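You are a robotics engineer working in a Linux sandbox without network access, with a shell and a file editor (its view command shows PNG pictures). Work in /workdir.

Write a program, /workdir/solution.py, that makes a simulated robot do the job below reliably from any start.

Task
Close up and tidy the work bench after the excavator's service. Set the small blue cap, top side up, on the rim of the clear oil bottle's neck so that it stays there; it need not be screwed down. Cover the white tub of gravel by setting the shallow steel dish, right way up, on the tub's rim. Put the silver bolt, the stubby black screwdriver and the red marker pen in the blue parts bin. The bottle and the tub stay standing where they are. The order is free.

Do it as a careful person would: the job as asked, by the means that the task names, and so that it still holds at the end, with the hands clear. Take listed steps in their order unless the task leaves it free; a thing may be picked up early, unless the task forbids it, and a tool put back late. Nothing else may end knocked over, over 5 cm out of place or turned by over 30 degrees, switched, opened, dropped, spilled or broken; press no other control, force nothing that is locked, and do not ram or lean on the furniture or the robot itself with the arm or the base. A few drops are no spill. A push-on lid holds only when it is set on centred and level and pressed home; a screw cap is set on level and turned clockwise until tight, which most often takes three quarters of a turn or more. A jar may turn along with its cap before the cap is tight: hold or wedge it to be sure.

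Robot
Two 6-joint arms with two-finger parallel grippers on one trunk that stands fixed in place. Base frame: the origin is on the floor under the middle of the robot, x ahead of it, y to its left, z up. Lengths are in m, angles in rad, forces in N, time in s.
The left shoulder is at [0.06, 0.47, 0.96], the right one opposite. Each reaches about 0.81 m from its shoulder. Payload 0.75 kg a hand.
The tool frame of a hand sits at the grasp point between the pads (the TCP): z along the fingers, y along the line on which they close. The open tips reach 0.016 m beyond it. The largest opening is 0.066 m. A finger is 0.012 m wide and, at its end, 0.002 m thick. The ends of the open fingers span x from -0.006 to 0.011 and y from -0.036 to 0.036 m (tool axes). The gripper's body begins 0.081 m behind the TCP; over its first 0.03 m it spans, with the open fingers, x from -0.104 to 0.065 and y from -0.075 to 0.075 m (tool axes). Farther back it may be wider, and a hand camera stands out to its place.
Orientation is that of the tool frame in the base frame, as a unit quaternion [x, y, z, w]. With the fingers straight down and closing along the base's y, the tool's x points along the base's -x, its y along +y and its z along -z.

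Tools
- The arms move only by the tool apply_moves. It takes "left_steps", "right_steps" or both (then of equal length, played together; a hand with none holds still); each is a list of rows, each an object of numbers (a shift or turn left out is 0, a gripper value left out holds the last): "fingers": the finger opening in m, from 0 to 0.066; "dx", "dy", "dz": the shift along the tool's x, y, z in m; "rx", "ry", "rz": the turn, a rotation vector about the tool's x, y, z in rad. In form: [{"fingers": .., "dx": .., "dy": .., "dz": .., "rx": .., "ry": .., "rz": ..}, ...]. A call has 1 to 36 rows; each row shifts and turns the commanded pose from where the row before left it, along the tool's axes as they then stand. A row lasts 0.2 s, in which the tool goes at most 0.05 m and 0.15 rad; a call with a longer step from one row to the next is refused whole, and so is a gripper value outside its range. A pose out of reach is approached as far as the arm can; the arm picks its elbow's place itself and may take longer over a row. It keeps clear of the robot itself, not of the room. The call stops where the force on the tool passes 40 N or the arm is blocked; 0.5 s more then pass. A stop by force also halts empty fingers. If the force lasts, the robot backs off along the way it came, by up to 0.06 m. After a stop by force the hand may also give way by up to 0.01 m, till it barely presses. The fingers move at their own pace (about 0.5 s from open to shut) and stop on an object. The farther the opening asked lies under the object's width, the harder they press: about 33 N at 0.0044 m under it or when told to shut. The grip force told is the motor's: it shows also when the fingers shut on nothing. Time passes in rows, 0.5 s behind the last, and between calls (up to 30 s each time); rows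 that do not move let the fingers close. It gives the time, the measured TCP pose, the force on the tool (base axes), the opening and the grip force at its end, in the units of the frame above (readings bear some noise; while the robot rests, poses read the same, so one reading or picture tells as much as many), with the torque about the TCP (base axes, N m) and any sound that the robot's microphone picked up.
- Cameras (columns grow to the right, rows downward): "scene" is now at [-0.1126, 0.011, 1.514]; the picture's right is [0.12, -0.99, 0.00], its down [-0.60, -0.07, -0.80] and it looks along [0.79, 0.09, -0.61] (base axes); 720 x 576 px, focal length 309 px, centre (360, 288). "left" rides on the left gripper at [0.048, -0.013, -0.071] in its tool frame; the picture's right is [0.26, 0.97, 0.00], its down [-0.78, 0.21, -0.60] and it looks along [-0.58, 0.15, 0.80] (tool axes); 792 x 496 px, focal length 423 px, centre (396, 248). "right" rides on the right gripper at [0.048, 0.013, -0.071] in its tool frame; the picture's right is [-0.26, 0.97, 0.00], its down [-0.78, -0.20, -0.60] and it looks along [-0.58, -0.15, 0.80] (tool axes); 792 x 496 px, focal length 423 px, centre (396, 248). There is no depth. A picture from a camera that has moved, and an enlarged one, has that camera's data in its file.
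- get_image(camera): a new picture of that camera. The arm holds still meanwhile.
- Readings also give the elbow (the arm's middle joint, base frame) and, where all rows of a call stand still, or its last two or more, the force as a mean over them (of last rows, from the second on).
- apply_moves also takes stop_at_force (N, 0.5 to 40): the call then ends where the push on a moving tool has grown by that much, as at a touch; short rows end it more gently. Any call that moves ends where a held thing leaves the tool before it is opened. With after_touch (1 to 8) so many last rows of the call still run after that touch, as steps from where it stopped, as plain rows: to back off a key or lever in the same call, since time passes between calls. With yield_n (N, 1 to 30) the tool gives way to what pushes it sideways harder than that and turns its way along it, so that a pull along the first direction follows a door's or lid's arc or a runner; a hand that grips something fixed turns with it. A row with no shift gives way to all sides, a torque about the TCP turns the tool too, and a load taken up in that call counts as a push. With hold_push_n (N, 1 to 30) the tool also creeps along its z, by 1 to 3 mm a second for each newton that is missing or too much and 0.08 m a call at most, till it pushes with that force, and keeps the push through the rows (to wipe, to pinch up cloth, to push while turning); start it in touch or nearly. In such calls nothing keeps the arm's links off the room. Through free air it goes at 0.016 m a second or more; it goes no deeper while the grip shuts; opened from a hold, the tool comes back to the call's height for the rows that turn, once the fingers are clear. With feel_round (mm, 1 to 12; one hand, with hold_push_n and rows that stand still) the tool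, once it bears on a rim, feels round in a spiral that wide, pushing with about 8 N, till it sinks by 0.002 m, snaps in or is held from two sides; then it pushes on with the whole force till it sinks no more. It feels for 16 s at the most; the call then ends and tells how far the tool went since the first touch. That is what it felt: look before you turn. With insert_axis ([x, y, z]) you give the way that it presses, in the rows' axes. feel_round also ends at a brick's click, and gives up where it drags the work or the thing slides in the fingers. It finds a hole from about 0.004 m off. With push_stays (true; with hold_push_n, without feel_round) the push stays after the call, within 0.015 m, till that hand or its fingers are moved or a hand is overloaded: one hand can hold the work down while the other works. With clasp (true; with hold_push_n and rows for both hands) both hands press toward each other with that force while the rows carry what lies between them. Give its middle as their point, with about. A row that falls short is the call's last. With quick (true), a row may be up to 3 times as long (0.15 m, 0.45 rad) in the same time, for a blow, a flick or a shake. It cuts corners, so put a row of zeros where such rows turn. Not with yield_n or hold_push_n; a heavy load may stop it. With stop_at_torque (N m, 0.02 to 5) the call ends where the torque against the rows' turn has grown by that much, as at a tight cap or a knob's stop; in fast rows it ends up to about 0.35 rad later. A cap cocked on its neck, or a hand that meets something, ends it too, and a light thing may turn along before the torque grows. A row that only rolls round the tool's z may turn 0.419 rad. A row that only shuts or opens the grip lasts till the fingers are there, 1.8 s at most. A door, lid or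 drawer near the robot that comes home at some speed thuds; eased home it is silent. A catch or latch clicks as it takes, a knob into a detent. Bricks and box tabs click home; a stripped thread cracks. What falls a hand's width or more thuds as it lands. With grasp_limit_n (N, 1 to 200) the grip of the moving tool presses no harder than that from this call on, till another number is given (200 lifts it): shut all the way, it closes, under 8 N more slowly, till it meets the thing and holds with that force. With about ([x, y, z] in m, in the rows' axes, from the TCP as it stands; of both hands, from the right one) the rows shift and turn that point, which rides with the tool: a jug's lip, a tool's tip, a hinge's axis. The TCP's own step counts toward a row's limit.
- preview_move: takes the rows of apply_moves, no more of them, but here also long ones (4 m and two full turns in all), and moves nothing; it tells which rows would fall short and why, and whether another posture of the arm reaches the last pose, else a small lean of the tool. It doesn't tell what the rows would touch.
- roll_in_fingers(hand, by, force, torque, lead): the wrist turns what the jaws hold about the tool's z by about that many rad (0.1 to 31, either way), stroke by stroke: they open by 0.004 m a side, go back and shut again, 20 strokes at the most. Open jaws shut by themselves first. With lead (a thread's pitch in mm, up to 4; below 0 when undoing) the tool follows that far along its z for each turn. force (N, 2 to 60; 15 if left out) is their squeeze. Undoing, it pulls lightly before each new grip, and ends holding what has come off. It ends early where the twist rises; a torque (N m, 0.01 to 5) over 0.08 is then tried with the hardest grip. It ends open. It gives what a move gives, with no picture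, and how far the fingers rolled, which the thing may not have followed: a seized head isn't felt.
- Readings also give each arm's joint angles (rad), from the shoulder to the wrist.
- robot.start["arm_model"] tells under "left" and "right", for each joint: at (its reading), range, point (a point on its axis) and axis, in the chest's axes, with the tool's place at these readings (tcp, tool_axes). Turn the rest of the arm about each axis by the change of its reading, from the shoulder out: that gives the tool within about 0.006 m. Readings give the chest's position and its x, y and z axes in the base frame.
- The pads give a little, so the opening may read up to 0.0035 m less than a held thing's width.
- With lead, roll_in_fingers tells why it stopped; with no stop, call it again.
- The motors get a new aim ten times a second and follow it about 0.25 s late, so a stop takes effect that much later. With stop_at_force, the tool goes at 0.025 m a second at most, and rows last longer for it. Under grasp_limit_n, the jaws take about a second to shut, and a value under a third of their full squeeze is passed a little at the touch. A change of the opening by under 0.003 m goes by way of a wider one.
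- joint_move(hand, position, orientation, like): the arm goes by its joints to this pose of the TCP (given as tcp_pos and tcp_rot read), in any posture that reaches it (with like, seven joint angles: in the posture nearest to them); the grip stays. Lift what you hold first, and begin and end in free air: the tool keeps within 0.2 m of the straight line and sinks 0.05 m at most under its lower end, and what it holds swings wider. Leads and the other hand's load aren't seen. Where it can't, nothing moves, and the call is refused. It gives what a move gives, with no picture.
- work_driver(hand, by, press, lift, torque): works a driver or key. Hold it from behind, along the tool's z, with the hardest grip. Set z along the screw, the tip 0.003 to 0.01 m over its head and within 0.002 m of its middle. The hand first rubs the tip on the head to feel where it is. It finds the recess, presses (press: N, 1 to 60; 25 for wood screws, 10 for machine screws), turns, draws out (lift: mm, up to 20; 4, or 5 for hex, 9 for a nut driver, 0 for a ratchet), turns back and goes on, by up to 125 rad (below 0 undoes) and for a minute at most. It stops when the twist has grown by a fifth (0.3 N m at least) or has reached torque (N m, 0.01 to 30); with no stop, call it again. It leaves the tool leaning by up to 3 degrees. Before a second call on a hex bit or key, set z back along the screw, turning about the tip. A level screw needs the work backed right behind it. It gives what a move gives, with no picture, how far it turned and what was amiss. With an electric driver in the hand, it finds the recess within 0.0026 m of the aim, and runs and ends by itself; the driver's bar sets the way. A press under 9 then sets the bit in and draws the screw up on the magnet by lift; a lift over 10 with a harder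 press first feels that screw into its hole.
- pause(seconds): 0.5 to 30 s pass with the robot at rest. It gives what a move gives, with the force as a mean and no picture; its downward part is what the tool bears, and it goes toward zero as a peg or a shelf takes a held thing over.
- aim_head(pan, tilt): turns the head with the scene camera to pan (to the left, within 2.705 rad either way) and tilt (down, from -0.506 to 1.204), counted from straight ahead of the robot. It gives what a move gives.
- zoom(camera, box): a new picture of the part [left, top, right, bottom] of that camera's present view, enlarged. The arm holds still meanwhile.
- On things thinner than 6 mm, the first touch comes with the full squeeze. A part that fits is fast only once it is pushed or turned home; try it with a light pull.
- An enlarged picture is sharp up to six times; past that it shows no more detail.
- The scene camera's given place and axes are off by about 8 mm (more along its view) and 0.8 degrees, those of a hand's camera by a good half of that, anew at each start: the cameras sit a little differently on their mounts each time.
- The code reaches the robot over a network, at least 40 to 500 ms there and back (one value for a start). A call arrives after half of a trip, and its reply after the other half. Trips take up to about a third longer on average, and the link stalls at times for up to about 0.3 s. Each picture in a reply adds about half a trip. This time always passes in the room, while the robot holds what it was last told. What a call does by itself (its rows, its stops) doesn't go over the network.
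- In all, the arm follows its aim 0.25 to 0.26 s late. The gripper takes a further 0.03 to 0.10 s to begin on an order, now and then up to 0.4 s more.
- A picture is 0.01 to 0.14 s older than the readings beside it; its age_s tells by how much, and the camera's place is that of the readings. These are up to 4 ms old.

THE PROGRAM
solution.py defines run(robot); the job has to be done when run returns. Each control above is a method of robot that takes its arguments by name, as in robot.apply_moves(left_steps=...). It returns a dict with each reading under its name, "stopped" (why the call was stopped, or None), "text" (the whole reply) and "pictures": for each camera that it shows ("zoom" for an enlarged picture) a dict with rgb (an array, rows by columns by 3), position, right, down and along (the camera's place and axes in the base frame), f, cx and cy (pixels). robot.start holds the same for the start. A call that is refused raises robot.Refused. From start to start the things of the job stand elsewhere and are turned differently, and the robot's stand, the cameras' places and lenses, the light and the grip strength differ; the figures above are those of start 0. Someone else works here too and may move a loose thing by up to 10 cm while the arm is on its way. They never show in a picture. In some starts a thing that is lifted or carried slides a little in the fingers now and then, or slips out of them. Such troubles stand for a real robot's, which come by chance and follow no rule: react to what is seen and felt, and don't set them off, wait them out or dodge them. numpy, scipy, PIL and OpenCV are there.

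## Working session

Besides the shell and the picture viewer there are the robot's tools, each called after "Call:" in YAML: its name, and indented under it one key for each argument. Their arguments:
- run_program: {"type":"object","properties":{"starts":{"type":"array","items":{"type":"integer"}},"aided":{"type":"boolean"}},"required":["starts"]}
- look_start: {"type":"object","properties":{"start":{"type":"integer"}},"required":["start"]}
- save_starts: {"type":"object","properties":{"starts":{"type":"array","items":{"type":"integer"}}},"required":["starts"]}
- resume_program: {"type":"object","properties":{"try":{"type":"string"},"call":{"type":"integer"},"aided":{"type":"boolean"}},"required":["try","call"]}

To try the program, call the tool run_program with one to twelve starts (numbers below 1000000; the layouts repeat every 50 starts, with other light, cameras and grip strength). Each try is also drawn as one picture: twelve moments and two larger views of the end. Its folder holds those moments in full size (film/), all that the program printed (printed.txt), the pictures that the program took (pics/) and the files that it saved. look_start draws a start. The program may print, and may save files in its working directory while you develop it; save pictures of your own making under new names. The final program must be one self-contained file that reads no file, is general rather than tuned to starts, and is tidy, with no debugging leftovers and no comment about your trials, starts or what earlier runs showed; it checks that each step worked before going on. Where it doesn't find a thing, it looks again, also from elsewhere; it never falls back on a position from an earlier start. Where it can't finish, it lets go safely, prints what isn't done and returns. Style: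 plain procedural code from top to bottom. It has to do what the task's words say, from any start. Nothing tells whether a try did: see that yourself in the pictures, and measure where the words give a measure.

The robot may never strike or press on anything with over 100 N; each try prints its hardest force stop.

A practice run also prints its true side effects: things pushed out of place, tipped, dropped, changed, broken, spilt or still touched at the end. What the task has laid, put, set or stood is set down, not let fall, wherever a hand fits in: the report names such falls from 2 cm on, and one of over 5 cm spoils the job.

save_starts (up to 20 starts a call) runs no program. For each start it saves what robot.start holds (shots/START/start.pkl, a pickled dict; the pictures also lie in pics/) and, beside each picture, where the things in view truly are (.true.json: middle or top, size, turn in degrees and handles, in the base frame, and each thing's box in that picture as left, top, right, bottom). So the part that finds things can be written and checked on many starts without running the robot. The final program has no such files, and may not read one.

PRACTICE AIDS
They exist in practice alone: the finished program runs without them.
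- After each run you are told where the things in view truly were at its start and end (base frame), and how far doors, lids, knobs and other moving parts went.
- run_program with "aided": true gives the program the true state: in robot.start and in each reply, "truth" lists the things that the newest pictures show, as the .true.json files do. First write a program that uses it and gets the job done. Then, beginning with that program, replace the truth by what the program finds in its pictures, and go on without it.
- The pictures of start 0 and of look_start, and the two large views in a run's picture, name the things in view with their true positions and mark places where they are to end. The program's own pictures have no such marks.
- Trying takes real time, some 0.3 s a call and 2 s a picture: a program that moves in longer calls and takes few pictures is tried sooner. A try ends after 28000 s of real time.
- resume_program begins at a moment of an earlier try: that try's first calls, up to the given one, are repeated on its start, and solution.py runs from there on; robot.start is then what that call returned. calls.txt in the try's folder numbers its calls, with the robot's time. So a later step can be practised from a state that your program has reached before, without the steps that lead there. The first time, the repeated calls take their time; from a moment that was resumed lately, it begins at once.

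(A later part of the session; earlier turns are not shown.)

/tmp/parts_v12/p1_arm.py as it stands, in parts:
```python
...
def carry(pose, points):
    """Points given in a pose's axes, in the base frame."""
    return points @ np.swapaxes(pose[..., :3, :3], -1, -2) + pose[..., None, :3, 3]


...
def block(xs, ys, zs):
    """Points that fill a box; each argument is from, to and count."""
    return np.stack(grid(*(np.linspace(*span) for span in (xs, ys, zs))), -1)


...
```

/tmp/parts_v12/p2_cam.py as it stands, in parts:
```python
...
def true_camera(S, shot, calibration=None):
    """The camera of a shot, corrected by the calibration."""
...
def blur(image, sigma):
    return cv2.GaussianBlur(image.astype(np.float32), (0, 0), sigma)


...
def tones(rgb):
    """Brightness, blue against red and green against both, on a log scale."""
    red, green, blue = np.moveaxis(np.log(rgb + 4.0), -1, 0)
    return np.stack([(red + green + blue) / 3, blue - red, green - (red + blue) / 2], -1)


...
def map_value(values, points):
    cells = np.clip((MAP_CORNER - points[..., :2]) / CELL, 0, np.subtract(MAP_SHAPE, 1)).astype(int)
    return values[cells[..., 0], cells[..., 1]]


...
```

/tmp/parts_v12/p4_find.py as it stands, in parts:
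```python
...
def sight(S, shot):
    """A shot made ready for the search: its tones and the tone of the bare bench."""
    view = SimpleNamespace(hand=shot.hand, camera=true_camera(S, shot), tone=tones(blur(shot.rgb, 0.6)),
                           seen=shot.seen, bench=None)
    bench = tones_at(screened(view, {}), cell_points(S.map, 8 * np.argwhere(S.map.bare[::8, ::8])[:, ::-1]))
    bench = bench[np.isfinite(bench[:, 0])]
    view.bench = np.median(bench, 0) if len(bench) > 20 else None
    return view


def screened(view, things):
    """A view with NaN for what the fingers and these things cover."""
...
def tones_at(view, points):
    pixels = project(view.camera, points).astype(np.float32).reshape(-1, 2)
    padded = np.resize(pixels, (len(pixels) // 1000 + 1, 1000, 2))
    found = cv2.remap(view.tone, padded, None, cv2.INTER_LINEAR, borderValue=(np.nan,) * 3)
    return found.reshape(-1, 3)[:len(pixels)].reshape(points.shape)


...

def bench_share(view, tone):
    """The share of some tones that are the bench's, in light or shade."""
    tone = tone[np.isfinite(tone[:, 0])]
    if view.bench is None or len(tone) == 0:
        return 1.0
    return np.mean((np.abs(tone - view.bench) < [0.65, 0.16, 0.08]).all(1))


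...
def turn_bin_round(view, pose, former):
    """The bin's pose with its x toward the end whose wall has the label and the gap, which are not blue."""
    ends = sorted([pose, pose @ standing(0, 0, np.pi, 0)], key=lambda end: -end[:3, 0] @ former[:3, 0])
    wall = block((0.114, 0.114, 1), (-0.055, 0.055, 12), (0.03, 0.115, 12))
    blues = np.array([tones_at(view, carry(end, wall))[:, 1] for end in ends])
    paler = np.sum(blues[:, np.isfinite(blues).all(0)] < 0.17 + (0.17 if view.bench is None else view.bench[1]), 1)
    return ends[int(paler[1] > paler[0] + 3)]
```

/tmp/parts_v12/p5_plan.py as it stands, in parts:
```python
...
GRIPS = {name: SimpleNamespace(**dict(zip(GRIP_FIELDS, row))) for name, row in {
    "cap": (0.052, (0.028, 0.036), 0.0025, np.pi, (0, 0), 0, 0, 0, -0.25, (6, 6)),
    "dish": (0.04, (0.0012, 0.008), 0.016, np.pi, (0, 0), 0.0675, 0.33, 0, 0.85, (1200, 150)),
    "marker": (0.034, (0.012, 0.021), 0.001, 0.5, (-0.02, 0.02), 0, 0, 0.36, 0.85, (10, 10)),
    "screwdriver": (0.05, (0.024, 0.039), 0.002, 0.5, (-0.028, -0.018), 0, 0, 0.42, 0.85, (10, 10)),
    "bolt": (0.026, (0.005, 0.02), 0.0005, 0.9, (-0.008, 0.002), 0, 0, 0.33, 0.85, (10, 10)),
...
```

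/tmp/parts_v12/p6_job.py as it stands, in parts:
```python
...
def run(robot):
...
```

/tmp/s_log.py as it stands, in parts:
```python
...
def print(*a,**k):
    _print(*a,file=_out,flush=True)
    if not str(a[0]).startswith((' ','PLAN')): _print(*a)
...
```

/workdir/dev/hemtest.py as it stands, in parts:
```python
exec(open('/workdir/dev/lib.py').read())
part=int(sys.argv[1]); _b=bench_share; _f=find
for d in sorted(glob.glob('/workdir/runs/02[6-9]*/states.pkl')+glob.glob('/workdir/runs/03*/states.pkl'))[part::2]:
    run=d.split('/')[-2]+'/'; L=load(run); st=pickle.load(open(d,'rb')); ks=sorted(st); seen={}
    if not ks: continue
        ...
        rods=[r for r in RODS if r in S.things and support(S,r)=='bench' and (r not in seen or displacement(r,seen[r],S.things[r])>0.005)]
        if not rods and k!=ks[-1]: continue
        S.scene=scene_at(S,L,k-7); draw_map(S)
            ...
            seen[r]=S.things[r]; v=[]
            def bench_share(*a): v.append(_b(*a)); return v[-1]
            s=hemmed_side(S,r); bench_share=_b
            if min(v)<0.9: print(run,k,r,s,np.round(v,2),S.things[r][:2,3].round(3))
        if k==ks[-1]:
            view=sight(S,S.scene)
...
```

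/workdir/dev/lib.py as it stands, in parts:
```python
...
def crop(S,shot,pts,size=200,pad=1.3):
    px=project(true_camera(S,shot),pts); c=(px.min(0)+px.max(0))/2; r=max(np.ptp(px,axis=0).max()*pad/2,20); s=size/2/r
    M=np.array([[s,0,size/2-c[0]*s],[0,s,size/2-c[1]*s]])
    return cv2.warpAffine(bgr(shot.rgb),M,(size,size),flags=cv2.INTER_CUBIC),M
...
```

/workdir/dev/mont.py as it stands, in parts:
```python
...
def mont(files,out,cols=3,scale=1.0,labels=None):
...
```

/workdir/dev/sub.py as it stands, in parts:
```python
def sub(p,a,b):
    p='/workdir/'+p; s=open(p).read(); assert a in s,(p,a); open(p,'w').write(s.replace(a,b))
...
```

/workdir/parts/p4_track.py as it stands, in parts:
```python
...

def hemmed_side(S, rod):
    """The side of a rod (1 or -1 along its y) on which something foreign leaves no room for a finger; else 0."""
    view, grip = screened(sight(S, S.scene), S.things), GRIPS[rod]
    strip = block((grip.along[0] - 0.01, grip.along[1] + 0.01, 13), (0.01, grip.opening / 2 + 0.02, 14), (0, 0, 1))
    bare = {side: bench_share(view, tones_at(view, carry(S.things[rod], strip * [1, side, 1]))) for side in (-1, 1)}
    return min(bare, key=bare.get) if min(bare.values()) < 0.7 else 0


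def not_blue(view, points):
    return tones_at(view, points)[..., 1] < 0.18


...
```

```bash
cd /workdir && sed -i "s#^    run=d.split('/')\[-2\]+'/'; L=load(run); st#    if not os.path.exists(d.replace('states','log')): continue\n&#" dev/hemtest.py; (timeout 560 python3 -u dev/hemtest.py 0 > /tmp/b1.txt 2>&1 & timeout 560 python3 -u dev/hemtest.py 1 > /tmp/b2.txt 2>&1; wait); cat /tmp/b1.txt /tmp/b2.txt | grep -v FALSE; cat /tmp/b1.txt /tmp/b2.txt | grep FALSE | sort -k3,3 -k4,4r | awk '{c[$3]++; if(c[$3]<=6) print}'
```

```text
028_start115/ 43 marker 0 [0.83 1.  ] [0.549 0.461]
028_start117/ 41 screwdriver -1 [0.22 1.  ] [0.384 0.051]
028_start117/ 41 bolt -1 [0.66 1.  ] [ 0.38 -0.14]
028_start117/ 131 screwdriver -1 [0.22 1.  ] [0.386 0.054]
028_start117/ 159 screwdriver 0 [1.   0.82] [0.487 0.08 ]
028_start117/ 222 screwdriver -1 [0.   0.92] [0.568 0.064]
028_start121/ 41 marker 0 [1.   0.82] [0.439 0.433]
028_start121/ 41 screwdriver -1 [0.5  0.65] [0.385 0.191]
028_start121/ 55 marker 0 [0.97 0.86] [0.56  0.397]
028_start121/ 78 marker 0 [0.99 0.85] [0.559 0.402]
028_start125/ 43 marker 0 [0.78 1.  ] [0.415 0.493]
028_start125/ 43 screwdriver 0 [0.75 0.96] [0.504 0.093]
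028_start125/ 43 bolt 0 [1.   0.76] [0.37 0.  ]
029_start131/ 43 screwdriver 1 [1.   0.68] [0.377 0.162]
029_start133/ 41 marker 0 [0.84 1.  ] [0.494 0.443]
029_start133/ 41 screwdriver 0 [0.71 1.  ] [0.483 0.101]
029_start135/ 42 marker 0 [1.   0.86] [0.51  0.412]
029_start135/ 42 screwdriver 0 [1.   0.79] [0.423 0.048]
029_start137/ 43 screwdriver -1 [0.   0.69] [ 0.507 -0.039]
029_start137/ 89 screwdriver 1 [1.   0.69] [ 0.508 -0.04 ]
030_start134/ 42 screwdriver 0 [0.72 1.  ] [0.356 0.139]
030_start134/ 121 screwdriver 0 [0.71 1.  ] [0.356 0.143]
030_start150/ 42 screwdriver 0 [0.87 1.  ] [0.472 0.117]
030_start152/ 42 marker 0 [0.71 1.  ] [0.38  0.331]
030_start152/ 56 marker 0 [0.87 1.  ] [0.417 0.24 ]
030_start152/ 169 screwdriver 0 [0.74 1.  ] [0.48  0.398]
030_start152/ 1032 screwdriver 0 [1.  0.7] [0.486 0.393]
030_start154/ 42 screwdriver 1 [1.   0.64] [0.344 0.151]
030_start154/ 89 screwdriver 1 [1.   0.64] [0.345 0.15 ]
030_start156/ 43 screwdriver 0 [1.   0.73] [0.393 0.014]
030_start156/ 43 bolt -1 [0.52 1.  ] [0.324 0.029]
030_start158/ 41 marker 0 [0.89 1.  ] [0.353 0.452]
030_start158/ 41 screwdriver 1 [1.   0.19] [0.323 0.226]
030_start158/ 104 screwdriver 1 [1.  0.4] [0.332 0.16 ]
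031_start152/ 42 marker 0 [0.72 1.  ] [0.38  0.331]
031_start152/ 192 marker 0 [0.84 1.  ] [0.425 0.414]
031_start161/ 41 marker 0 [1.   0.88] [0.411 0.323]
031_start182/ 42 screwdriver -1 [0.3 1. ] [0.424 0.098]
031_start200/ 43 screwdriver 0 [0.88 1.  ] [0.472 0.116]
031_start200/ 93 screwdriver 0 [0.89 1.  ] [0.471 0.118]
031_start202/ 41 marker -1 [0.7 1. ] [0.375 0.333]
031_start202/ 203 marker -1 [0.42 1.  ] [0.366 0.33 ]
031_start202/ 325 bolt 1 [1.   0.36] [ 0.359 -0.146]
031_start252/ 42 marker 0 [0.7 1. ] [0.38 0.33]
031_start252/ 298 bolt 1 [1.  0.1] [ 0.355 -0.164]
032_start152/ 42 marker 0 [0.72 1.  ] [0.38  0.331]
032_start402/ 42 marker -1 [0.7 1. ] [0.381 0.333]
033_start165/ 41 marker 0 [0.84 1.  ] [0.549 0.462]
033_start165/ 56 marker 0 [0.79 1.  ] [0.528 0.555]
033_start167/ 42 screwdriver -1 [0.21 1.  ] [0.382 0.051]
033_start167/ 42 bolt -1 [0.67 1.  ] [ 0.377 -0.14 ]
033_start167/ 101 screwdriver -1 [0.22 1.  ] [0.384 0.054]
033_start170/ 41 marker 0 [1.   0.81] [0.429 0.517]
033_start170/ 41 screwdriver 0 [0.76 1.  ] [ 0.291 -0.018]
033_start172/ 43 marker -1 [0.36 1.  ] [0.369 0.486]
033_start172/ 43 screwdriver 0 [0.76 1.  ] [0.398 0.118]
033_start172/ 92 screwdriver 0 [0.73 1.  ] [0.396 0.118]
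033_start172/ 108 screwdriver 0 [0.78 1.  ] [0.4   0.123]
033_start174/ 43 marker 0 [1.   0.89] [0.366 0.443]
033_start174/ 43 screwdriver 1 [1.   0.65] [0.334 0.141]
033_start174/ 43 bolt 1 [1.   0.47] [0.32  0.027]
034_start178/ 44 marker 0 [0.85 1.  ] [0.583 0.494]
034_start178/ 44 screwdriver 0 [0.73 1.  ] [0.506 0.107]
034_start183/ 42 marker 0 [0.85 1.  ] [0.493 0.443]
034_start183/ 42 screwdriver 0 [0.7 1. ] [0.482 0.1  ]
034_start185/ 41 marker 0 [1.   0.88] [0.516 0.41 ]
034_start185/ 41 screwdriver 0 [1.  0.8] [0.428 0.047]
034_start187/ 43 screwdriver 1 [1.   0.69] [ 0.508 -0.038]
037_start148/ 42 screwdriver 1 [1.   0.01] [0.368 0.047]
037_start91/ 41 marker 0 [1.   0.84] [0.52  0.602]
037_start91/ 41 screwdriver 0 [1.   0.77] [0.473 0.146]
037_start93/ 42 marker 0 [0.86 1.  ] [0.54 0.43]
037_start93/ 42 screwdriver 1 [1.   0.19] [0.375 0.1  ]
037_start97/ 43 bolt 1 [1.   0.33] [ 0.368 -0.03 ]
038_start141/ 41 marker 0 [1.   0.84] [0.519 0.603]
038_start141/ 41 screwdriver 0 [1.   0.75] [0.473 0.145]
038_start143/ 42 marker 0 [0.86 1.  ] [0.539 0.43 ]
038_start143/ 42 screwdriver 1 [1.   0.19] [0.374 0.101]
038_start143/ 57 screwdriver 1 [1.   0.19] [0.375 0.1  ]
038_start143/ 115 marker 1 [0.85 0.  ] [0.596 0.476]
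038_start143/ 414 marker 1 [0.82 0.  ] [0.607 0.474]
038_start143/ 519 marker 1 [0.85 0.02] [0.617 0.474]
038_start196/ 41 marker 0 [0.9 1. ] [0.471 0.479]
038_start196/ 41 screwdriver 0 [0.73 0.9 ] [0.447 0.276]
038_start196/ 70 marker 1 [1.   0.55] [0.517 0.473]
038_start196/ 131 screwdriver 1 [0.67 0.02] [0.435 0.371]
038_start198/ 41 screwdriver 1 [1.   0.01] [0.369 0.047]
038_start198/ 99 screwdriver 0 [1.  0.7] [0.407 0.129]
028_start116/ 41 screwdriver 1 [1.   0.12] [0.369 0.172]
028_start118/ 42 screwdriver 0 [0.77 1.  ] [0.306 0.197]
028_start118/ 71 marker 0 [0.9 1. ] [0.331 0.592]
028_start118/ 149 screwdriver 0 [0.76 1.  ] [0.31  0.198]
028_start118/ 162 screwdriver 0 [0.75 1.  ] [0.336 0.138]
028_start120/ 41 marker 0 [1.   0.81] [0.43  0.517]
028_start120/ 41 screwdriver 0 [0.77 1.  ] [ 0.291 -0.018]
028_start122/ 41 marker -1 [0.37 1.  ] [0.371 0.484]
028_start122/ 41 screwdriver 0 [0.74 1.  ] [0.4   0.118]
028_start122/ 89 screwdriver 0 [0.76 1.  ] [0.398 0.118]
028_start124/ 43 marker 0 [1.   0.88] [0.364 0.443]
028_start124/ 43 screwdriver 1 [1.   0.66] [0.332 0.142]
028_start124/ 43 bolt 1 [1.   0.46] [0.318 0.028]
029_start128/ 42 marker 0 [0.86 1.  ] [0.583 0.496]
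029_start128/ 42 screwdriver -1 [0.66 1.  ] [0.507 0.109]
029_start132/ 42 screwdriver -1 [0.29 1.  ] [0.424 0.098]
029_start134/ 41 screwdriver 0 [0.73 1.  ] [0.356 0.139]
029_start136/ 44 screwdriver -1 [0.57 1.  ] [0.426 0.149]
029_start138/ 43 screwdriver -1 [0.68 1.  ] [0.443 0.274]
030_start151/ 42 screwdriver -1 [0.67 1.  ] [0.342 0.071]
030_start153/ 41 marker 0 [0.85 0.99] [0.436 0.424]
030_start153/ 41 screwdriver 1 [1.   0.69] [0.367 0.041]
030_start153/ 55 marker 0 [0.82 1.  ] [0.386 0.477]
030_start157/ 43 screwdriver 0 [1.   0.76] [0.29  0.123]
030_start159/ 42 marker 0 [1.   0.85] [0.365 0.395]
030_start159/ 42 screwdriver 0 [0.77 1.  ] [0.338 0.009]
031_start188/ 42 screwdriver -1 [0.69 1.  ] [0.443 0.275]
031_start201/ 42 screwdriver -1 [0.64 1.  ] [0.343 0.072]
031_start203/ 41 marker 0 [0.86 1.  ] [0.435 0.424]
031_start203/ 41 screwdriver 0 [1.   0.74] [0.366 0.04 ]
031_start203/ 55 marker 0 [0.84 1.  ] [0.457 0.48 ]
031_start302/ 42 marker 0 [0.71 1.  ] [0.38  0.331]
032_start352/ 41 marker -1 [0.7 1. ] [0.381 0.332]
033_start162/ 41 marker 0 [1.   0.84] [0.4   0.411]
033_start164/ 42 screwdriver 0 [1.   0.71] [0.44 0.16]
033_start166/ 41 screwdriver 1 [1.   0.11] [0.369 0.172]
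033_start168/ 43 screwdriver 0 [0.77 1.  ] [0.307 0.197]
033_start171/ 42 marker 0 [1.   0.81] [0.439 0.432]
033_start171/ 42 screwdriver -1 [0.5  0.52] [0.385 0.19 ]
034_start175/ 43 marker 0 [0.79 1.  ] [0.416 0.493]
034_start175/ 43 screwdriver 0 [0.76 0.98] [0.504 0.092]
034_start175/ 43 bolt 0 [1.   0.76] [ 0.37  -0.001]
034_start179/ 56 marker 0 [0.9 1. ] [0.412 0.435]
034_start181/ 41 screwdriver 0 [1.   0.71] [0.377 0.162]
034_start184/ 44 screwdriver -1 [0.7 1. ] [0.355 0.14 ]
034_start186/ 43 screwdriver -1 [0.57 1.  ] [0.425 0.149]
037_start147/ 43 screwdriver 0 [0.9 1. ] [0.458 0.039]
037_start147/ 43 bolt 1 [1.   0.34] [ 0.369 -0.03 ]
037_start147/ 90 screwdriver 0 [0.89 1.  ] [0.458 0.041]
037_start92/ 42 marker 0 [0.78 1.  ] [0.285 0.398]
037_start94/ 41 marker 0 [0.85 1.  ] [0.516 0.54 ]
037_start94/ 41 screwdriver -1 [0.  0.7] [0.502 0.217]
037_start96/ 42 marker 0 [0.9 1. ] [0.472 0.482]
037_start96/ 42 screwdriver 0 [0.73 0.94] [0.448 0.279]
037_start98/ 41 screwdriver 1 [1. 0.] [0.37  0.049]
037_start98/ 87 screwdriver 1 [1. 0.] [0.37  0.047]
038_start142/ 42 marker 0 [0.78 1.  ] [0.286 0.399]
038_start142/ 71 marker 0 [0.84 1.  ] [0.291 0.4  ]
038_start144/ 43 screwdriver -1 [0.   0.69] [0.503 0.217]
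038_start146/ 41 marker 0 [0.9 1. ] [0.472 0.48 ]
038_start146/ 41 screwdriver 0 [0.73 0.94] [0.448 0.277]
038_start197/ 42 bolt 1 [1.   0.34] [ 0.368 -0.028]
```

```bash
cd /workdir && python3 - <<'E'
exec(open('/workdir/dev/sub.py').read())
s=open('parts/p4_track.py').read()
a=s.index('def hemmed_side'); b=s.index('def not_blue')
s=s[:a]+'''def hemmed_side(S, rod):
    """The side of a rod (1 or -1 along its y) on which some other, broad thing leaves no room for a finger; else 0."""
    view, grip, blocked = screened(sight(S, S.scene), S.things), GRIPS[rod], {}
    strip = block((grip.along[0] - 0.01, grip.along[1] + 0.01, 13), (0.018, 0.045, 12), (0, 0, 1))
    for side in (-1, 1):
        points = carry(S.things[rod], (strip + [0, grip.opening / 2, 0]) * [1, side, 1])
        blocked[side] = np.sum(unlike_bench(view, tones_at(view, points)).mean(1) > 0.7)
    return max(blocked, key=blocked.get) if max(blocked.values()) > 2 else 0


'''+s[b:]
open('parts/p4_track.py','w').write(s)
sub('parts/p4_find.py','''def bench_share(view, tone):
    """The share of some tones that are the bench's, in light or shade."""
    tone = tone[np.isfinite(tone[:, 0])]
    if view.bench is None or len(tone) == 0:
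        return 1.0
    return np.mean((np.abs(tone - view.bench) < [0.65, 0.16, 0.08]).all(1))
''','''def unlike_bench(view, tone):
    """Which tones are not the bench's, in light or shade."""
    return (np.abs(tone - view.bench) > [0.65, 0.16, 0.08]).any(-1)


def bench_share(view, tone):
    tone = tone[np.isfinite(tone[:, 0])]
    return 1.0 if view.bench is None or len(tone) == 0 else 1 - unlike_bench(view, tone).mean()
''')
s=open('dev/hemtest.py').read()
s=s.replace("_b=bench_share","_b=unlike_bench").replace("def bench_share(*a): v.append(_b(*a)); return v[-1]","def unlike_bench(*a): r=_b(*a); v.append(np.sort(r.mean(1))[-3]); return r").replace("bench_share=_b","unlike_bench=_b").replace("min(v)<0.9","max(v)>0.4").replace("if not rods and k!=ks[-1]","if not rods").replace("if k==ks[-1]:","if 0:")
open('dev/hemtest.py','w').write(s)
E
(timeout 560 python3 -u dev/hemtest.py 0 > /tmp/b1.txt 2>&1 & timeout 560 python3 -u dev/hemtest.py 1 > /tmp/b2.txt 2>&1; wait); cat /tmp/b1.txt /tmp/b2.txt | head -50
```

```text
Traceback (most recent call last):
  File "/workdir/dev/hemtest.py", line 15, in <module>
    s=hemmed_side(S,r); unlike_bench=_b
  File "parts", line 1024, in hemmed_side
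  File "/workdir/dev/hemtest.py", line 14, in unlike_bench
    def unlike_bench(*a): r=_b(*a); v.append(np.sort(r.mean(1))[-3]); return r
                                                     ~~~~~~^^^
numpy.exceptions.AxisError: axis 1 is out of bounds for array of dimension 1
Traceback (most recent call last):
  File "/workdir/dev/hemtest.py", line 15, in <module>
    s=hemmed_side(S,r); unlike_bench=_b
  File "parts", line 1024, in hemmed_side
  File "/workdir/dev/hemtest.py", line 14, in unlike_bench
    def unlike_bench(*a): r=_b(*a); v.append(np.sort(r.mean(1))[-3]); return r
                                                     ~~~~~~^^^
numpy.exceptions.AxisError: axis 1 is out of bounds for array of dimension 1
```

```bash
cd /workdir && python3 - <<'E'
exec(open('/workdir/dev/sub.py').read())
sub('parts/p4_track.py','unlike_bench(view, tones_at(view, points)).mean(1)','unlike_bench(view, tones_at(view, points)).reshape(13, 12).mean(1)')
sub('parts/p4_find.py','''                           seen=shot.seen, bench=None)''','''                           seen=shot.seen)''')
sub('parts/p4_find.py','''    view = SimpleNamespace(hand=shot.hand, camera=true_camera(S, shot), tone=tones(blur(shot.rgb, 0.6)),
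                           seen=shot.seen)''','''    view = SimpleNamespace(hand=shot.hand, camera=true_camera(S, shot), tone=tones(blur(shot.rgb, 0.6)), seen=shot.seen)''')
sub('parts/p4_find.py','if len(bench) > 20 else None','if len(bench) > 20 else np.full(3, np.nan)')
sub('parts/p4_find.py','    return 1.0 if view.bench is None or len(tone) == 0 else 1 - unlike_bench(view, tone).mean()','    return 1 - unlike_bench(view, tone).sum() / max(np.isfinite(tone[:, 0]).sum(), 1)')
sub('parts/p4_find.py','''def bench_share(view, tone):
    tone = tone[np.isfinite(tone[:, 0])]
''','''def bench_share(view, tone):
''')
sub('parts/p4_find.py','(0.17 if view.bench is None else view.bench[1])','np.nan_to_num(view.bench[1], nan=0.17)')
E
grep -n "\.bench\b" parts/*.py | grep -v "map.bench" | cut -c1-170
(timeout 560 python3 -u dev/hemtest.py 0 > /tmp/b1.txt 2>&1 & timeout 560 python3 -u dev/hemtest.py 1 > /tmp/b2.txt 2>&1; wait); cat /tmp/b1.txt /tmp/b2.txt | head -50
```

```text
parts/p4_find.py:90:    view.bench = np.median(bench, 0) if len(bench) > 20 else np.full(3, np.nan)
parts/p4_find.py:216:    return (np.abs(tone - view.bench) > [0.65, 0.16, 0.08]).any(-1)
parts/p4_find.py:236:    paler = np.sum(blues[:, np.isfinite(blues).all(0)] < 0.17 + np.nan_to_num(view.bench[1], nan=0.17), 1)
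Traceback (most recent call last):
  File "/workdir/dev/hemtest.py", line 15, in <module>
    s=hemmed_side(S,r); unlike_bench=_b
  File "parts", line 1022, in hemmed_side
  File "/workdir/dev/hemtest.py", line 14, in unlike_bench
    def unlike_bench(*a): r=_b(*a); v.append(np.sort(r.mean(1))[-3]); return r
                                                     ~~~~~~^^^
numpy.exceptions.AxisError: axis 1 is out of bounds for array of dimension 1
Traceback (most recent call last):
  File "/workdir/dev/hemtest.py", line 15, in <module>
    s=hemmed_side(S,r); unlike_bench=_b
  File "parts", line 1022, in hemmed_side
  File "/workdir/dev/hemtest.py", line 14, in unlike_bench
    def unlike_bench(*a): r=_b(*a); v.append(np.sort(r.mean(1))[-3]); return r
                                                     ~~~~~~^^^
numpy.exceptions.AxisError: axis 1 is out of bounds for array of dimension 1
```

```bash
cd /workdir && sed -i 's/np.sort(r.mean(1))/np.sort(r.reshape(13,12).mean(1))/' dev/hemtest.py
(timeout 560 python3 -u dev/hemtest.py 0 > /tmp/b1.txt 2>&1 & timeout 560 python3 -u dev/hemtest.py 1 > /tmp/b2.txt 2>&1; wait); cat /tmp/b1.txt /tmp/b2.txt | cut -c1-120 | head -40
```

```text
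028_start117/ 41 screwdriver -1 [1. 0.] [0.384 0.051]
028_start117/ 41 bolt -1 [1. 0.] [ 0.38 -0.14]
028_start117/ 70 marker 0 [0.   0.58] [0.408 0.31 ]
028_start117/ 131 screwdriver -1 [1. 0.] [0.386 0.054]
028_start121/ 41 screwdriver -1 [1. 1.] [0.385 0.191]
028_start125/ 43 screwdriver 1 [0.   0.75] [0.504 0.093]
028_start125/ 43 bolt 1 [0. 1.] [0.37 0.  ]
029_start131/ 165 bolt 0 [0.   0.67] [0.329 0.087]
029_start133/ 41 screwdriver 0 [0.  0.5] [0.483 0.101]
029_start135/ 42 marker 0 [0.5 0. ] [0.51  0.412]
029_start135/ 42 screwdriver 0 [0.42 0.  ] [0.423 0.048]
029_start137/ 43 screwdriver -1 [0.75 0.  ] [ 0.507 -0.039]
029_start137/ 89 screwdriver -1 [0.75 0.  ] [ 0.508 -0.04 ]
030_start152/ 42 marker -1 [1. 0.] [0.38  0.331]
030_start154/ 42 screwdriver 1 [0.   0.92] [0.344 0.151]
030_start154/ 89 screwdriver 1 [0.   0.92] [0.345 0.15 ]
030_start156/ 43 bolt -1 [1. 0.] [0.324 0.029]
030_start158/ 41 marker 0 [0.33 0.58] [0.353 0.452]
030_start158/ 41 screwdriver 1 [0. 1.] [0.323 0.226]
030_start158/ 104 screwdriver 1 [0. 1.] [0.332 0.16 ]
031_start152/ 42 marker -1 [1. 0.] [0.38  0.331]
031_start182/ 42 screwdriver -1 [1. 0.] [0.424 0.098]
031_start202/ 41 marker -1 [1. 0.] [0.375 0.333]
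031_start202/ 203 marker -1 [1. 0.] [0.366 0.33 ]
031_start202/ 325 bolt 1 [0. 1.] [ 0.359 -0.146]
031_start252/ 42 marker -1 [1. 0.] [0.38 0.33]
031_start252/ 298 bolt 1 [0. 1.] [ 0.355 -0.164]
032_start152/ 42 marker -1 [1. 0.] [0.38  0.331]
032_start402/ 42 marker -1 [1. 0.] [0.381 0.333]
033_start163/ 42 bolt 0 [0.   0.67] [0.341 0.101]
033_start167/ 42 screwdriver -1 [1. 0.] [0.382 0.051]
033_start167/ 42 bolt -1 [1. 0.] [ 0.377 -0.14 ]
033_start167/ 101 screwdriver -1 [1. 0.] [0.384 0.054]
033_start172/ 43 marker -1 [1. 0.] [0.369 0.486]
033_start172/ 43 screwdriver -1 [0.92 0.  ] [0.398 0.118]
033_start172/ 92 screwdriver -1 [0.92 0.  ] [0.396 0.118]
033_start172/ 108 screwdriver -1 [0.92 0.  ] [0.4   0.123]
033_start174/ 43 screwdriver 1 [0.33 1.  ] [0.334 0.141]
033_start174/ 43 bolt 1 [0. 1.] [0.32  0.027]
034_start178/ 44 screwdriver 0 [0.  0.5] [0.506 0.107]
```

```bash
cd /workdir && python3 - <<'E'
exec(open('/workdir/dev/sub.py').read())
sub('parts/p4_track.py','''        blocked[side] = np.sum(unlike_bench(view, tones_at(view, points)).reshape(13, 12).mean(1) > 0.7)
''','''        foreign = unlike_bench(view, tones_at(view, points)) & map_value(S.map.bench, points)
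        blocked[side] = np.sum(foreign.reshape(13, 12).mean(1) > 0.7)
''')
s=open('dev/hemtest.py').read()
s=s.replace("            if max(v)>0.4: print(run,k,r,s,np.round(v,2),S.things[r][:2,3].round(3))","""            if s:
                print(run,k,r,s,np.round(v,2),S.things[r][:2,3].round(3)); cv2.imwrite(f'/tmp/hem_{run[:-1]}_{k}_{r}.png',crop(S,S.scene,carry(S.things[r],block((-.08,.08,2),(-.08,.08,2),(0,0,1))),240,1.0)[0])""")
open('dev/hemtest.py','w').write(s)
E
rm -f /tmp/hem_*; (timeout 560 python3 -u dev/hemtest.py 0 > /tmp/b1.txt 2>&1 & timeout 560 python3 -u dev/hemtest.py 1 > /tmp/b2.txt 2>&1; wait); cat /tmp/b1.txt /tmp/b2.txt | cut -c1-120 | head -40; python3 - <<'E'
import sys,glob
sys.path.insert(0,'/workdir/dev')
from mont import mont
f=sorted(glob.glob('/tmp/hem_*.png'))[-18:]
mont(f,'/workdir/view/m.png',6,1.0,[x[18:-4] for x in f])
E
```

```text
028_start121/ 41 screwdriver 1 [1. 1.] [0.385 0.191]
028_start125/ 43 screwdriver 1 [0.   0.75] [0.504 0.093]
029_start137/ 43 screwdriver -1 [0.75 0.  ] [ 0.507 -0.039]
029_start137/ 89 screwdriver -1 [0.75 0.  ] [ 0.508 -0.04 ]
034_start183/ 42 bolt 1 [0.   0.92] [ 0.439 -0.068]
034_start187/ 43 screwdriver -1 [0.75 0.  ] [ 0.508 -0.038]
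038_start143/ 115 marker 1 [0. 1.] [0.596 0.476]
038_start143/ 414 marker 1 [0. 1.] [0.607 0.474]
038_start143/ 519 marker 1 [0. 1.] [0.617 0.474]
038_start196/ 70 marker 1 [0. 1.] [0.517 0.473]
038_start196/ 131 screwdriver 1 [0. 1.] [0.435 0.371]
030_start139/ 42 bolt -1 [0.75 0.  ] [0.502 0.033]
033_start171/ 42 screwdriver 1 [1. 1.] [0.385 0.19 ]
034_start175/ 43 screwdriver 1 [0.   0.75] [0.504 0.092]
037_start94/ 41 screwdriver -1 [0.75 0.  ] [0.502 0.217]
038_start189/ 41 bolt -1 [0.83 0.  ] [0.503 0.033]
```

View /workdir/view/m.png

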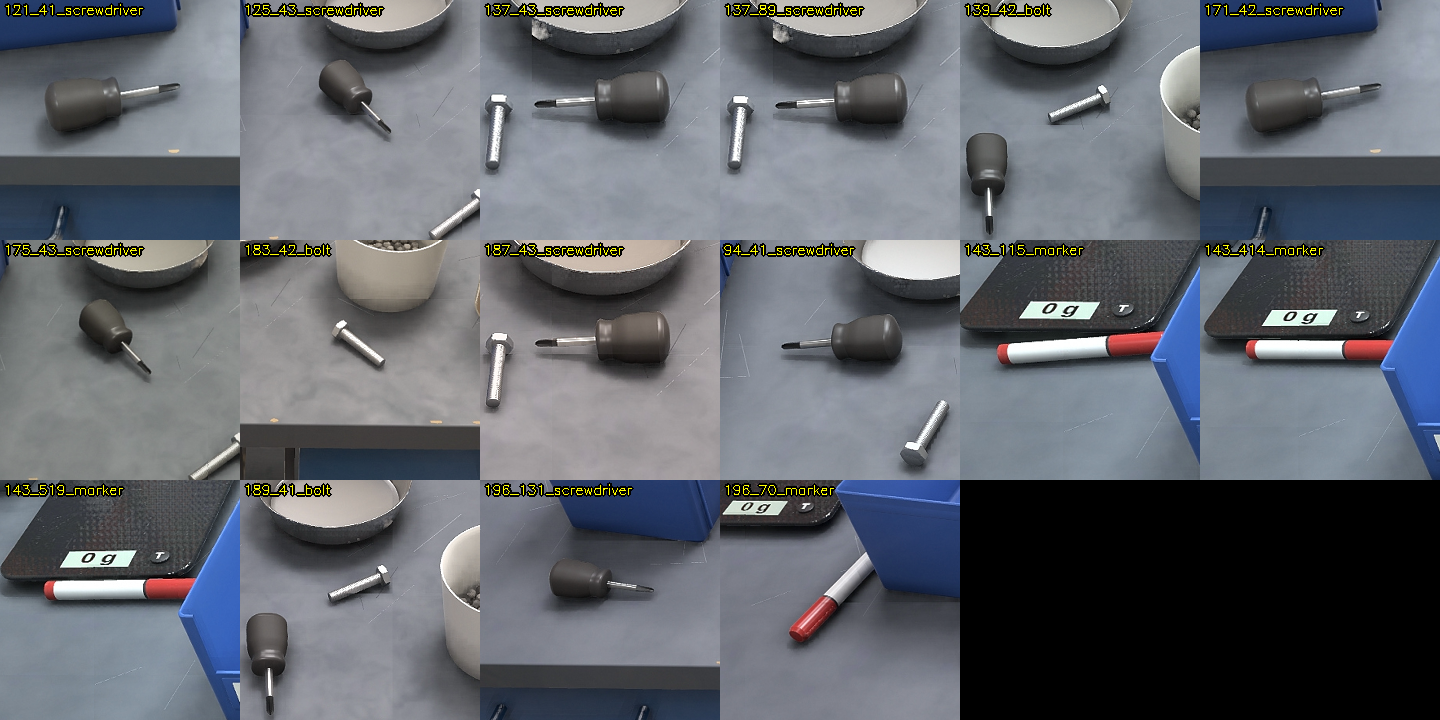

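```bash
cd /workdir && ls parts dev && wc -l parts/* && cat parts/p4_track*.py
```

```text
dev:
base.py
benchset.py
benchtest.py
binset.py
bintest.py
bintest2.py
bintest3.py
build.sh
cache.py
capdrift.py
d1.py
dbg.py
dense.py
dishhold.py
dishscene.py
drop.py
e2.py
e3.py
e4.py
e5.py
e6.py
e7.py
exp_lift.py
far.py
far2.py
fliptest.py
force.py
grasptest.py
griptest.py
hemtest.py
insp.py
jt.py
judge.py
kin.py
lib.py
loadset.py
loadtest.py
loadview.py
mem.py
mont.py
moved.py
near.py
notes.sh
pics.py
plan_all.py
profile.py
reg.py
replan.py
rim.py
rimtest.py
sceneset.py
scenetest.py
shapefit.py
slides.py
slips.py
solution_10of10.py
stops.py
sub.py
t1.py
t2.py
t2.sh
t2s.py
t2v.py
t3.py
t4.py
t5.py
t6.py
t7.py
t8.py
t9.py
tags.py
tr.py
trace.py
truth.py
v1.py
v2.py
v3.py
v4.py
wall.py

parts:
p0_head.py
p1_arm.py
p2_cam.py
p3_shape.py
p4_find.py
p4_track.py
p5_plan.py
p6_job.py
   19 parts/p0_head.py
  314 parts/p1_arm.py
  253 parts/p2_cam.py
   93 parts/p3_shape.py
  239 parts/p4_find.py
  168 parts/p4_track.py
  388 parts/p5_plan.py
  355 parts/p6_job.py
 1829 total
# ---------------------------------------------------------------- keeping track of the things
# S.things holds the poses of the things that are known and not in a hand.

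LARGE = ("bin", "tub", "bottle", "dish")
EXPECTED, SEEN_IN_HAND, SURE_IN_HAND = 0.07, 0.63, 0.72
# How far off centre, how high and how tilted a thing may be on its rim.
SEATED = {"cap": (0.005, 0.006, 0.16), "dish": (0.012, 0.004, 0.06)}
PAD = np.array([0.003, 0.0, 0.01])
# How far a gripped thing may be shifted and turned about the middle of the pads: along its side, across it and upward.
LOOSENESS = {"cap": np.array([0.008, 0.002, 0.006, 0.08, 0.2, 0.08]),
             "dish": np.array([0.002, 0.001, 0.006, 0.08, 0.2, 0.03])}


def others(S, *names):
    return {other: pose for other, pose in S.things.items() if other not in names}


def support(S, name):
    """The goal of a thing if the thing lies in or on it, else the bench."""
    goal = GOALS.get(name)
    if name not in S.things or goal not in S.things:
        return "bench"
    place = (np.linalg.inv(S.things[goal]) @ S.things[name])[:3, 3]
    if goal == "bin":
        return goal if (np.abs(place[:2]) < BIN_HALF).all() else "bench"
    return goal if length(place[:2]) < 0.04 and place[2] > 0.04 else "bench"


def is_done(S, name):
    """Whether a thing lies in the bin, or has been set level and centred in its rim."""
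    goal = support(S, name)
    if goal in ("bench", "bin"):
        return goal == "bin"
    pose = S.things[name]
    errors = length((pose - S.things[goal])[:2, 3]), pose[2, 3] - SEAT_Z[goal], length(pose[:2, 2])
    return name not in S.dropped and np.less(errors, SEATED[name]).all()


def note(S, name, pose):
    """Record where a thing is; what lies in the bin goes along with it."""
    for rod in [rod for rod in RODS if support(S, rod) == name]:
        S.things[rod] = pose @ np.linalg.inv(S.things[name]) @ S.things[rod]
    S.things[name] = pose


def displacement(name, pose, other):
    """How far a thing's middle, or one of its ends, lies from where it does in another pose."""
    ends = np.array([[-0.5, 0, 0], [0.5, 0, 0]]) * size_of(name) * (name in RODS + ("bin",))
    return length(carry(pose, ends) - carry(other, ends)).max()


def expect(S, view, name, freedom=None):
    """Fit a thing where it is known to be; tells whether it is there, and whether it is surely gone."""
    def distance(pose):
        return length(pose[:2, 3] - view.camera.pose[:2, 3])

    nearer = {other: pose for other, pose in others(S, name, support(S, name)).items()
              if distance(pose) < distance(S.things[name]) and support(S, other) != "bin" or support(S, other) == name}
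    fit = fit_pose(screened(view, nearer), name, S.things[name], bench_freedom(name) if freedom is None else freedom)
    in_sight = fit.share > 0.3 and eye_of(view, fit.pose)[2] > size_of(name)[2] + 0.025
    fit.there = in_sight and fit.score > SEEN_FROM[name] - EXPECTED
    fit.gone = in_sight and not fit.there
    return fit


def track(S, view, name, freedom=None):
    """Better a thing's pose from a view; False if the view shows that it is gone."""
    fit = expect(S, view, name, freedom)
    if fit.there:
        note(S, name, fit.pose)
    return not fit.gone


def find(S, views, name, places, good, within=None, guesses=()):
    """Search views for a thing at some places and poses, and record the best of the good fits."""
    found = []
    for view in views:
        clear = screened(view, {} if name in LARGE else others(S, name, within))
        near = places[length(places - view.camera.pose[:3, 3]) < (0.5 if view.hand else np.inf)]
        rough = [*guesses, *rough_poses(clear, name, near, 6)]
        fits = [fit_pose(clear, name, pose, bench_freedom(name)) for pose in rough]
        found += [(fit, clear) for fit in fits if good(fit)]
    if found:
        fit, clear = max(found, key=lambda pair: pair[0].merit)
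        note(S, name, turn_bin_round(clear, fit.pose, S.things.get(name, fit.pose)) if name == "bin" else fit.pose)
    return bool(found)


def find_on_bench(S, views, name):
    """Search the front part of the bench, where the arms reach, for a thing."""
    places = np.stack(grid(np.arange(0.2, 0.85, STEP[name]), np.arange(-0.75, 0.65, STEP[name]), [BENCH_Z]), -1)
    depth = 0.45 if name in LARGE else 0.4
    places = places[map_value(S.map.bench, places) & ~map_value(S.map.bench, places - [depth, 0, 0])]
    return find(S, views, name, places,
                lambda fit: fit.share > 0.65 and fit.score > SEEN_FROM[name] and (name in LARGE or fit.on_bench > 0.65))


def hemmed_side(S, rod):
    """The side of a rod (1 or -1 along its y) on which some other, broad thing leaves no room for a finger; else 0."""
    view, grip, blocked = screened(sight(S, S.scene), S.things), GRIPS[rod], {}
    strip = block((grip.along[0] - 0.01, grip.along[1] + 0.01, 13), (0.018, 0.045, 12), (0, 0, 1))
    for side in (-1, 1):
        points = carry(S.things[rod], (strip + [0, grip.opening / 2, 0]) * [1, side, 1])
        foreign = unlike_bench(view, tones_at(view, points)) & map_value(S.map.bench, points)
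        blocked[side] = np.sum(foreign.reshape(13, 12).mean(1) > 0.7)
    return max(blocked, key=blocked.get) if max(blocked.values()) > 2 else 0


def not_blue(view, points):
    return tones_at(view, points)[..., 1] < 0.18


def find_in_bin(S, view):
    """Search the bin's floor for the small parts; those that are not seen there count as missing."""
    S.laid.update({rod: S.things.pop(rod) for rod in RODS if support(S, rod) == "bin"})
    # On the blue floor, steel stands out by its colour as much as by its brightness.
    view = SimpleNamespace(**{**vars(view), "tone": view.tone - view.tone[..., 1:2] * np.float32([1, 0, 0])})
    for rod in [rod for rod in RODS if rod not in S.things]:
        xs, ys = (np.arange(-half, half, STEP[rod]) for half in BIN_INSIDE)
        floor = carry(S.things["bin"], np.stack(grid(xs, ys, [SEAT_Z["bin"] - BENCH_Z]), -1))
        axis = block((-0.4, 0.4, 9), (0, 0, 1), (0, 0, 1)) * size_of(rod) + AXIS_HEIGHT[rod] * UP
        least = SEEN_FROM[rod] + (-0.1 if rod in S.laid else EXPECTED)
        guesses = [standing(*S.laid[rod][:2, 3], yaw_of(S.laid[rod]), SEAT_Z["bin"])] if rod in S.laid else []

        def good(fit):
            return fit.share > 0.3 and fit.score > least and not_blue(view, carry(fit.pose, axis)).mean() > 0.5

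        find(S, [view], rod, floor[not_blue(view, floor + AXIS_HEIGHT[rod] * UP)], good, "bin", guesses)


def find_on_rim(S, view, name):
    """Look for the dish or the cap on its rim, level or cocked."""
    goal, clear = GOALS[name], screened(view, {})
    seat = standing(*S.things[goal][:2, 3], 0, SEAT_Z[goal])
    pivot, freedom = 0.6 * size_of(name)[0] * UP, np.diag([0.008, 0.008, 0.006, 0.15, 0.15, 0])[:5]
    tilts = np.r_[0.2 * heading(np.arange(6) * np.pi / 3), 0.4 * heading(np.arange(10) * np.pi / 5)]
    guesses = [seat] + [seat @ frame(pivot + 0.004 * UP, rotation(tilt)) @ frame(-pivot, np.eye(3)) for tilt in tilts]
    fit = max((fit_pose(clear, name, guess, freedom) for guess in guesses), key=lambda fit: fit.merit)
    if fit.share > 0.3 and fit.score > SEEN_FROM[name]:
        note(S, name, fit.pose)
    else:
        S.things.pop(name, None)


def see_load(S, view, plan):
    """Measure how a thing sits in the fingers; gives its pose, and whether it was made out."""
    name, tool = plan.name, view.camera.pose @ np.linalg.inv(mount_of(plan.hand, S.calibration))
    clear = view if name == "cap" else screened(view, {})

    def fitted(hold, scale):
        side, pad = unit(np.cross(hold[:3, 1], UP)), carry(hold, PAD[None])[0]
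        axes = np.array([side, hold[:3, 1], np.cross(side, hold[:3, 1])])
        slides = np.r_[np.c_[axes, 0 * axes], np.c_[np.cross(pad, axes), axes]]
        return fit_pose(clear, name, tool @ np.linalg.inv(hold), slides * scale * LOOSENESS[name][:, None])

    fit = fitted(plan.hold, 1)
    if fit.score < SURE_IN_HAND:
        slips = [shifted(plan.hold, slide * size_of(name)[2] * UP) @ frame(PAD, turn(1, pivot)) @ frame(-PAD, np.eye(3))
                 for slide in (0, 0.2, 0.4, 0.6) for pivot in (-0.6, -0.3, 0, 0.3, 0.6)]
        fit = max([fitted(slip, 1) for slip in slips], key=lambda other: other.score * (other.share > 0.18))
    fit = fitted(np.linalg.inv(fit.pose) @ tool, 0.5)
    seen = fit.share > 0.18 and fit.score > SEEN_IN_HAND
    if seen:
        plan.hold = np.linalg.inv(fit.pose) @ tool
        S.load = carry(np.linalg.inv(plan.hold), surface_points(name))
    return tool @ np.linalg.inv(plan.hold), seen
```

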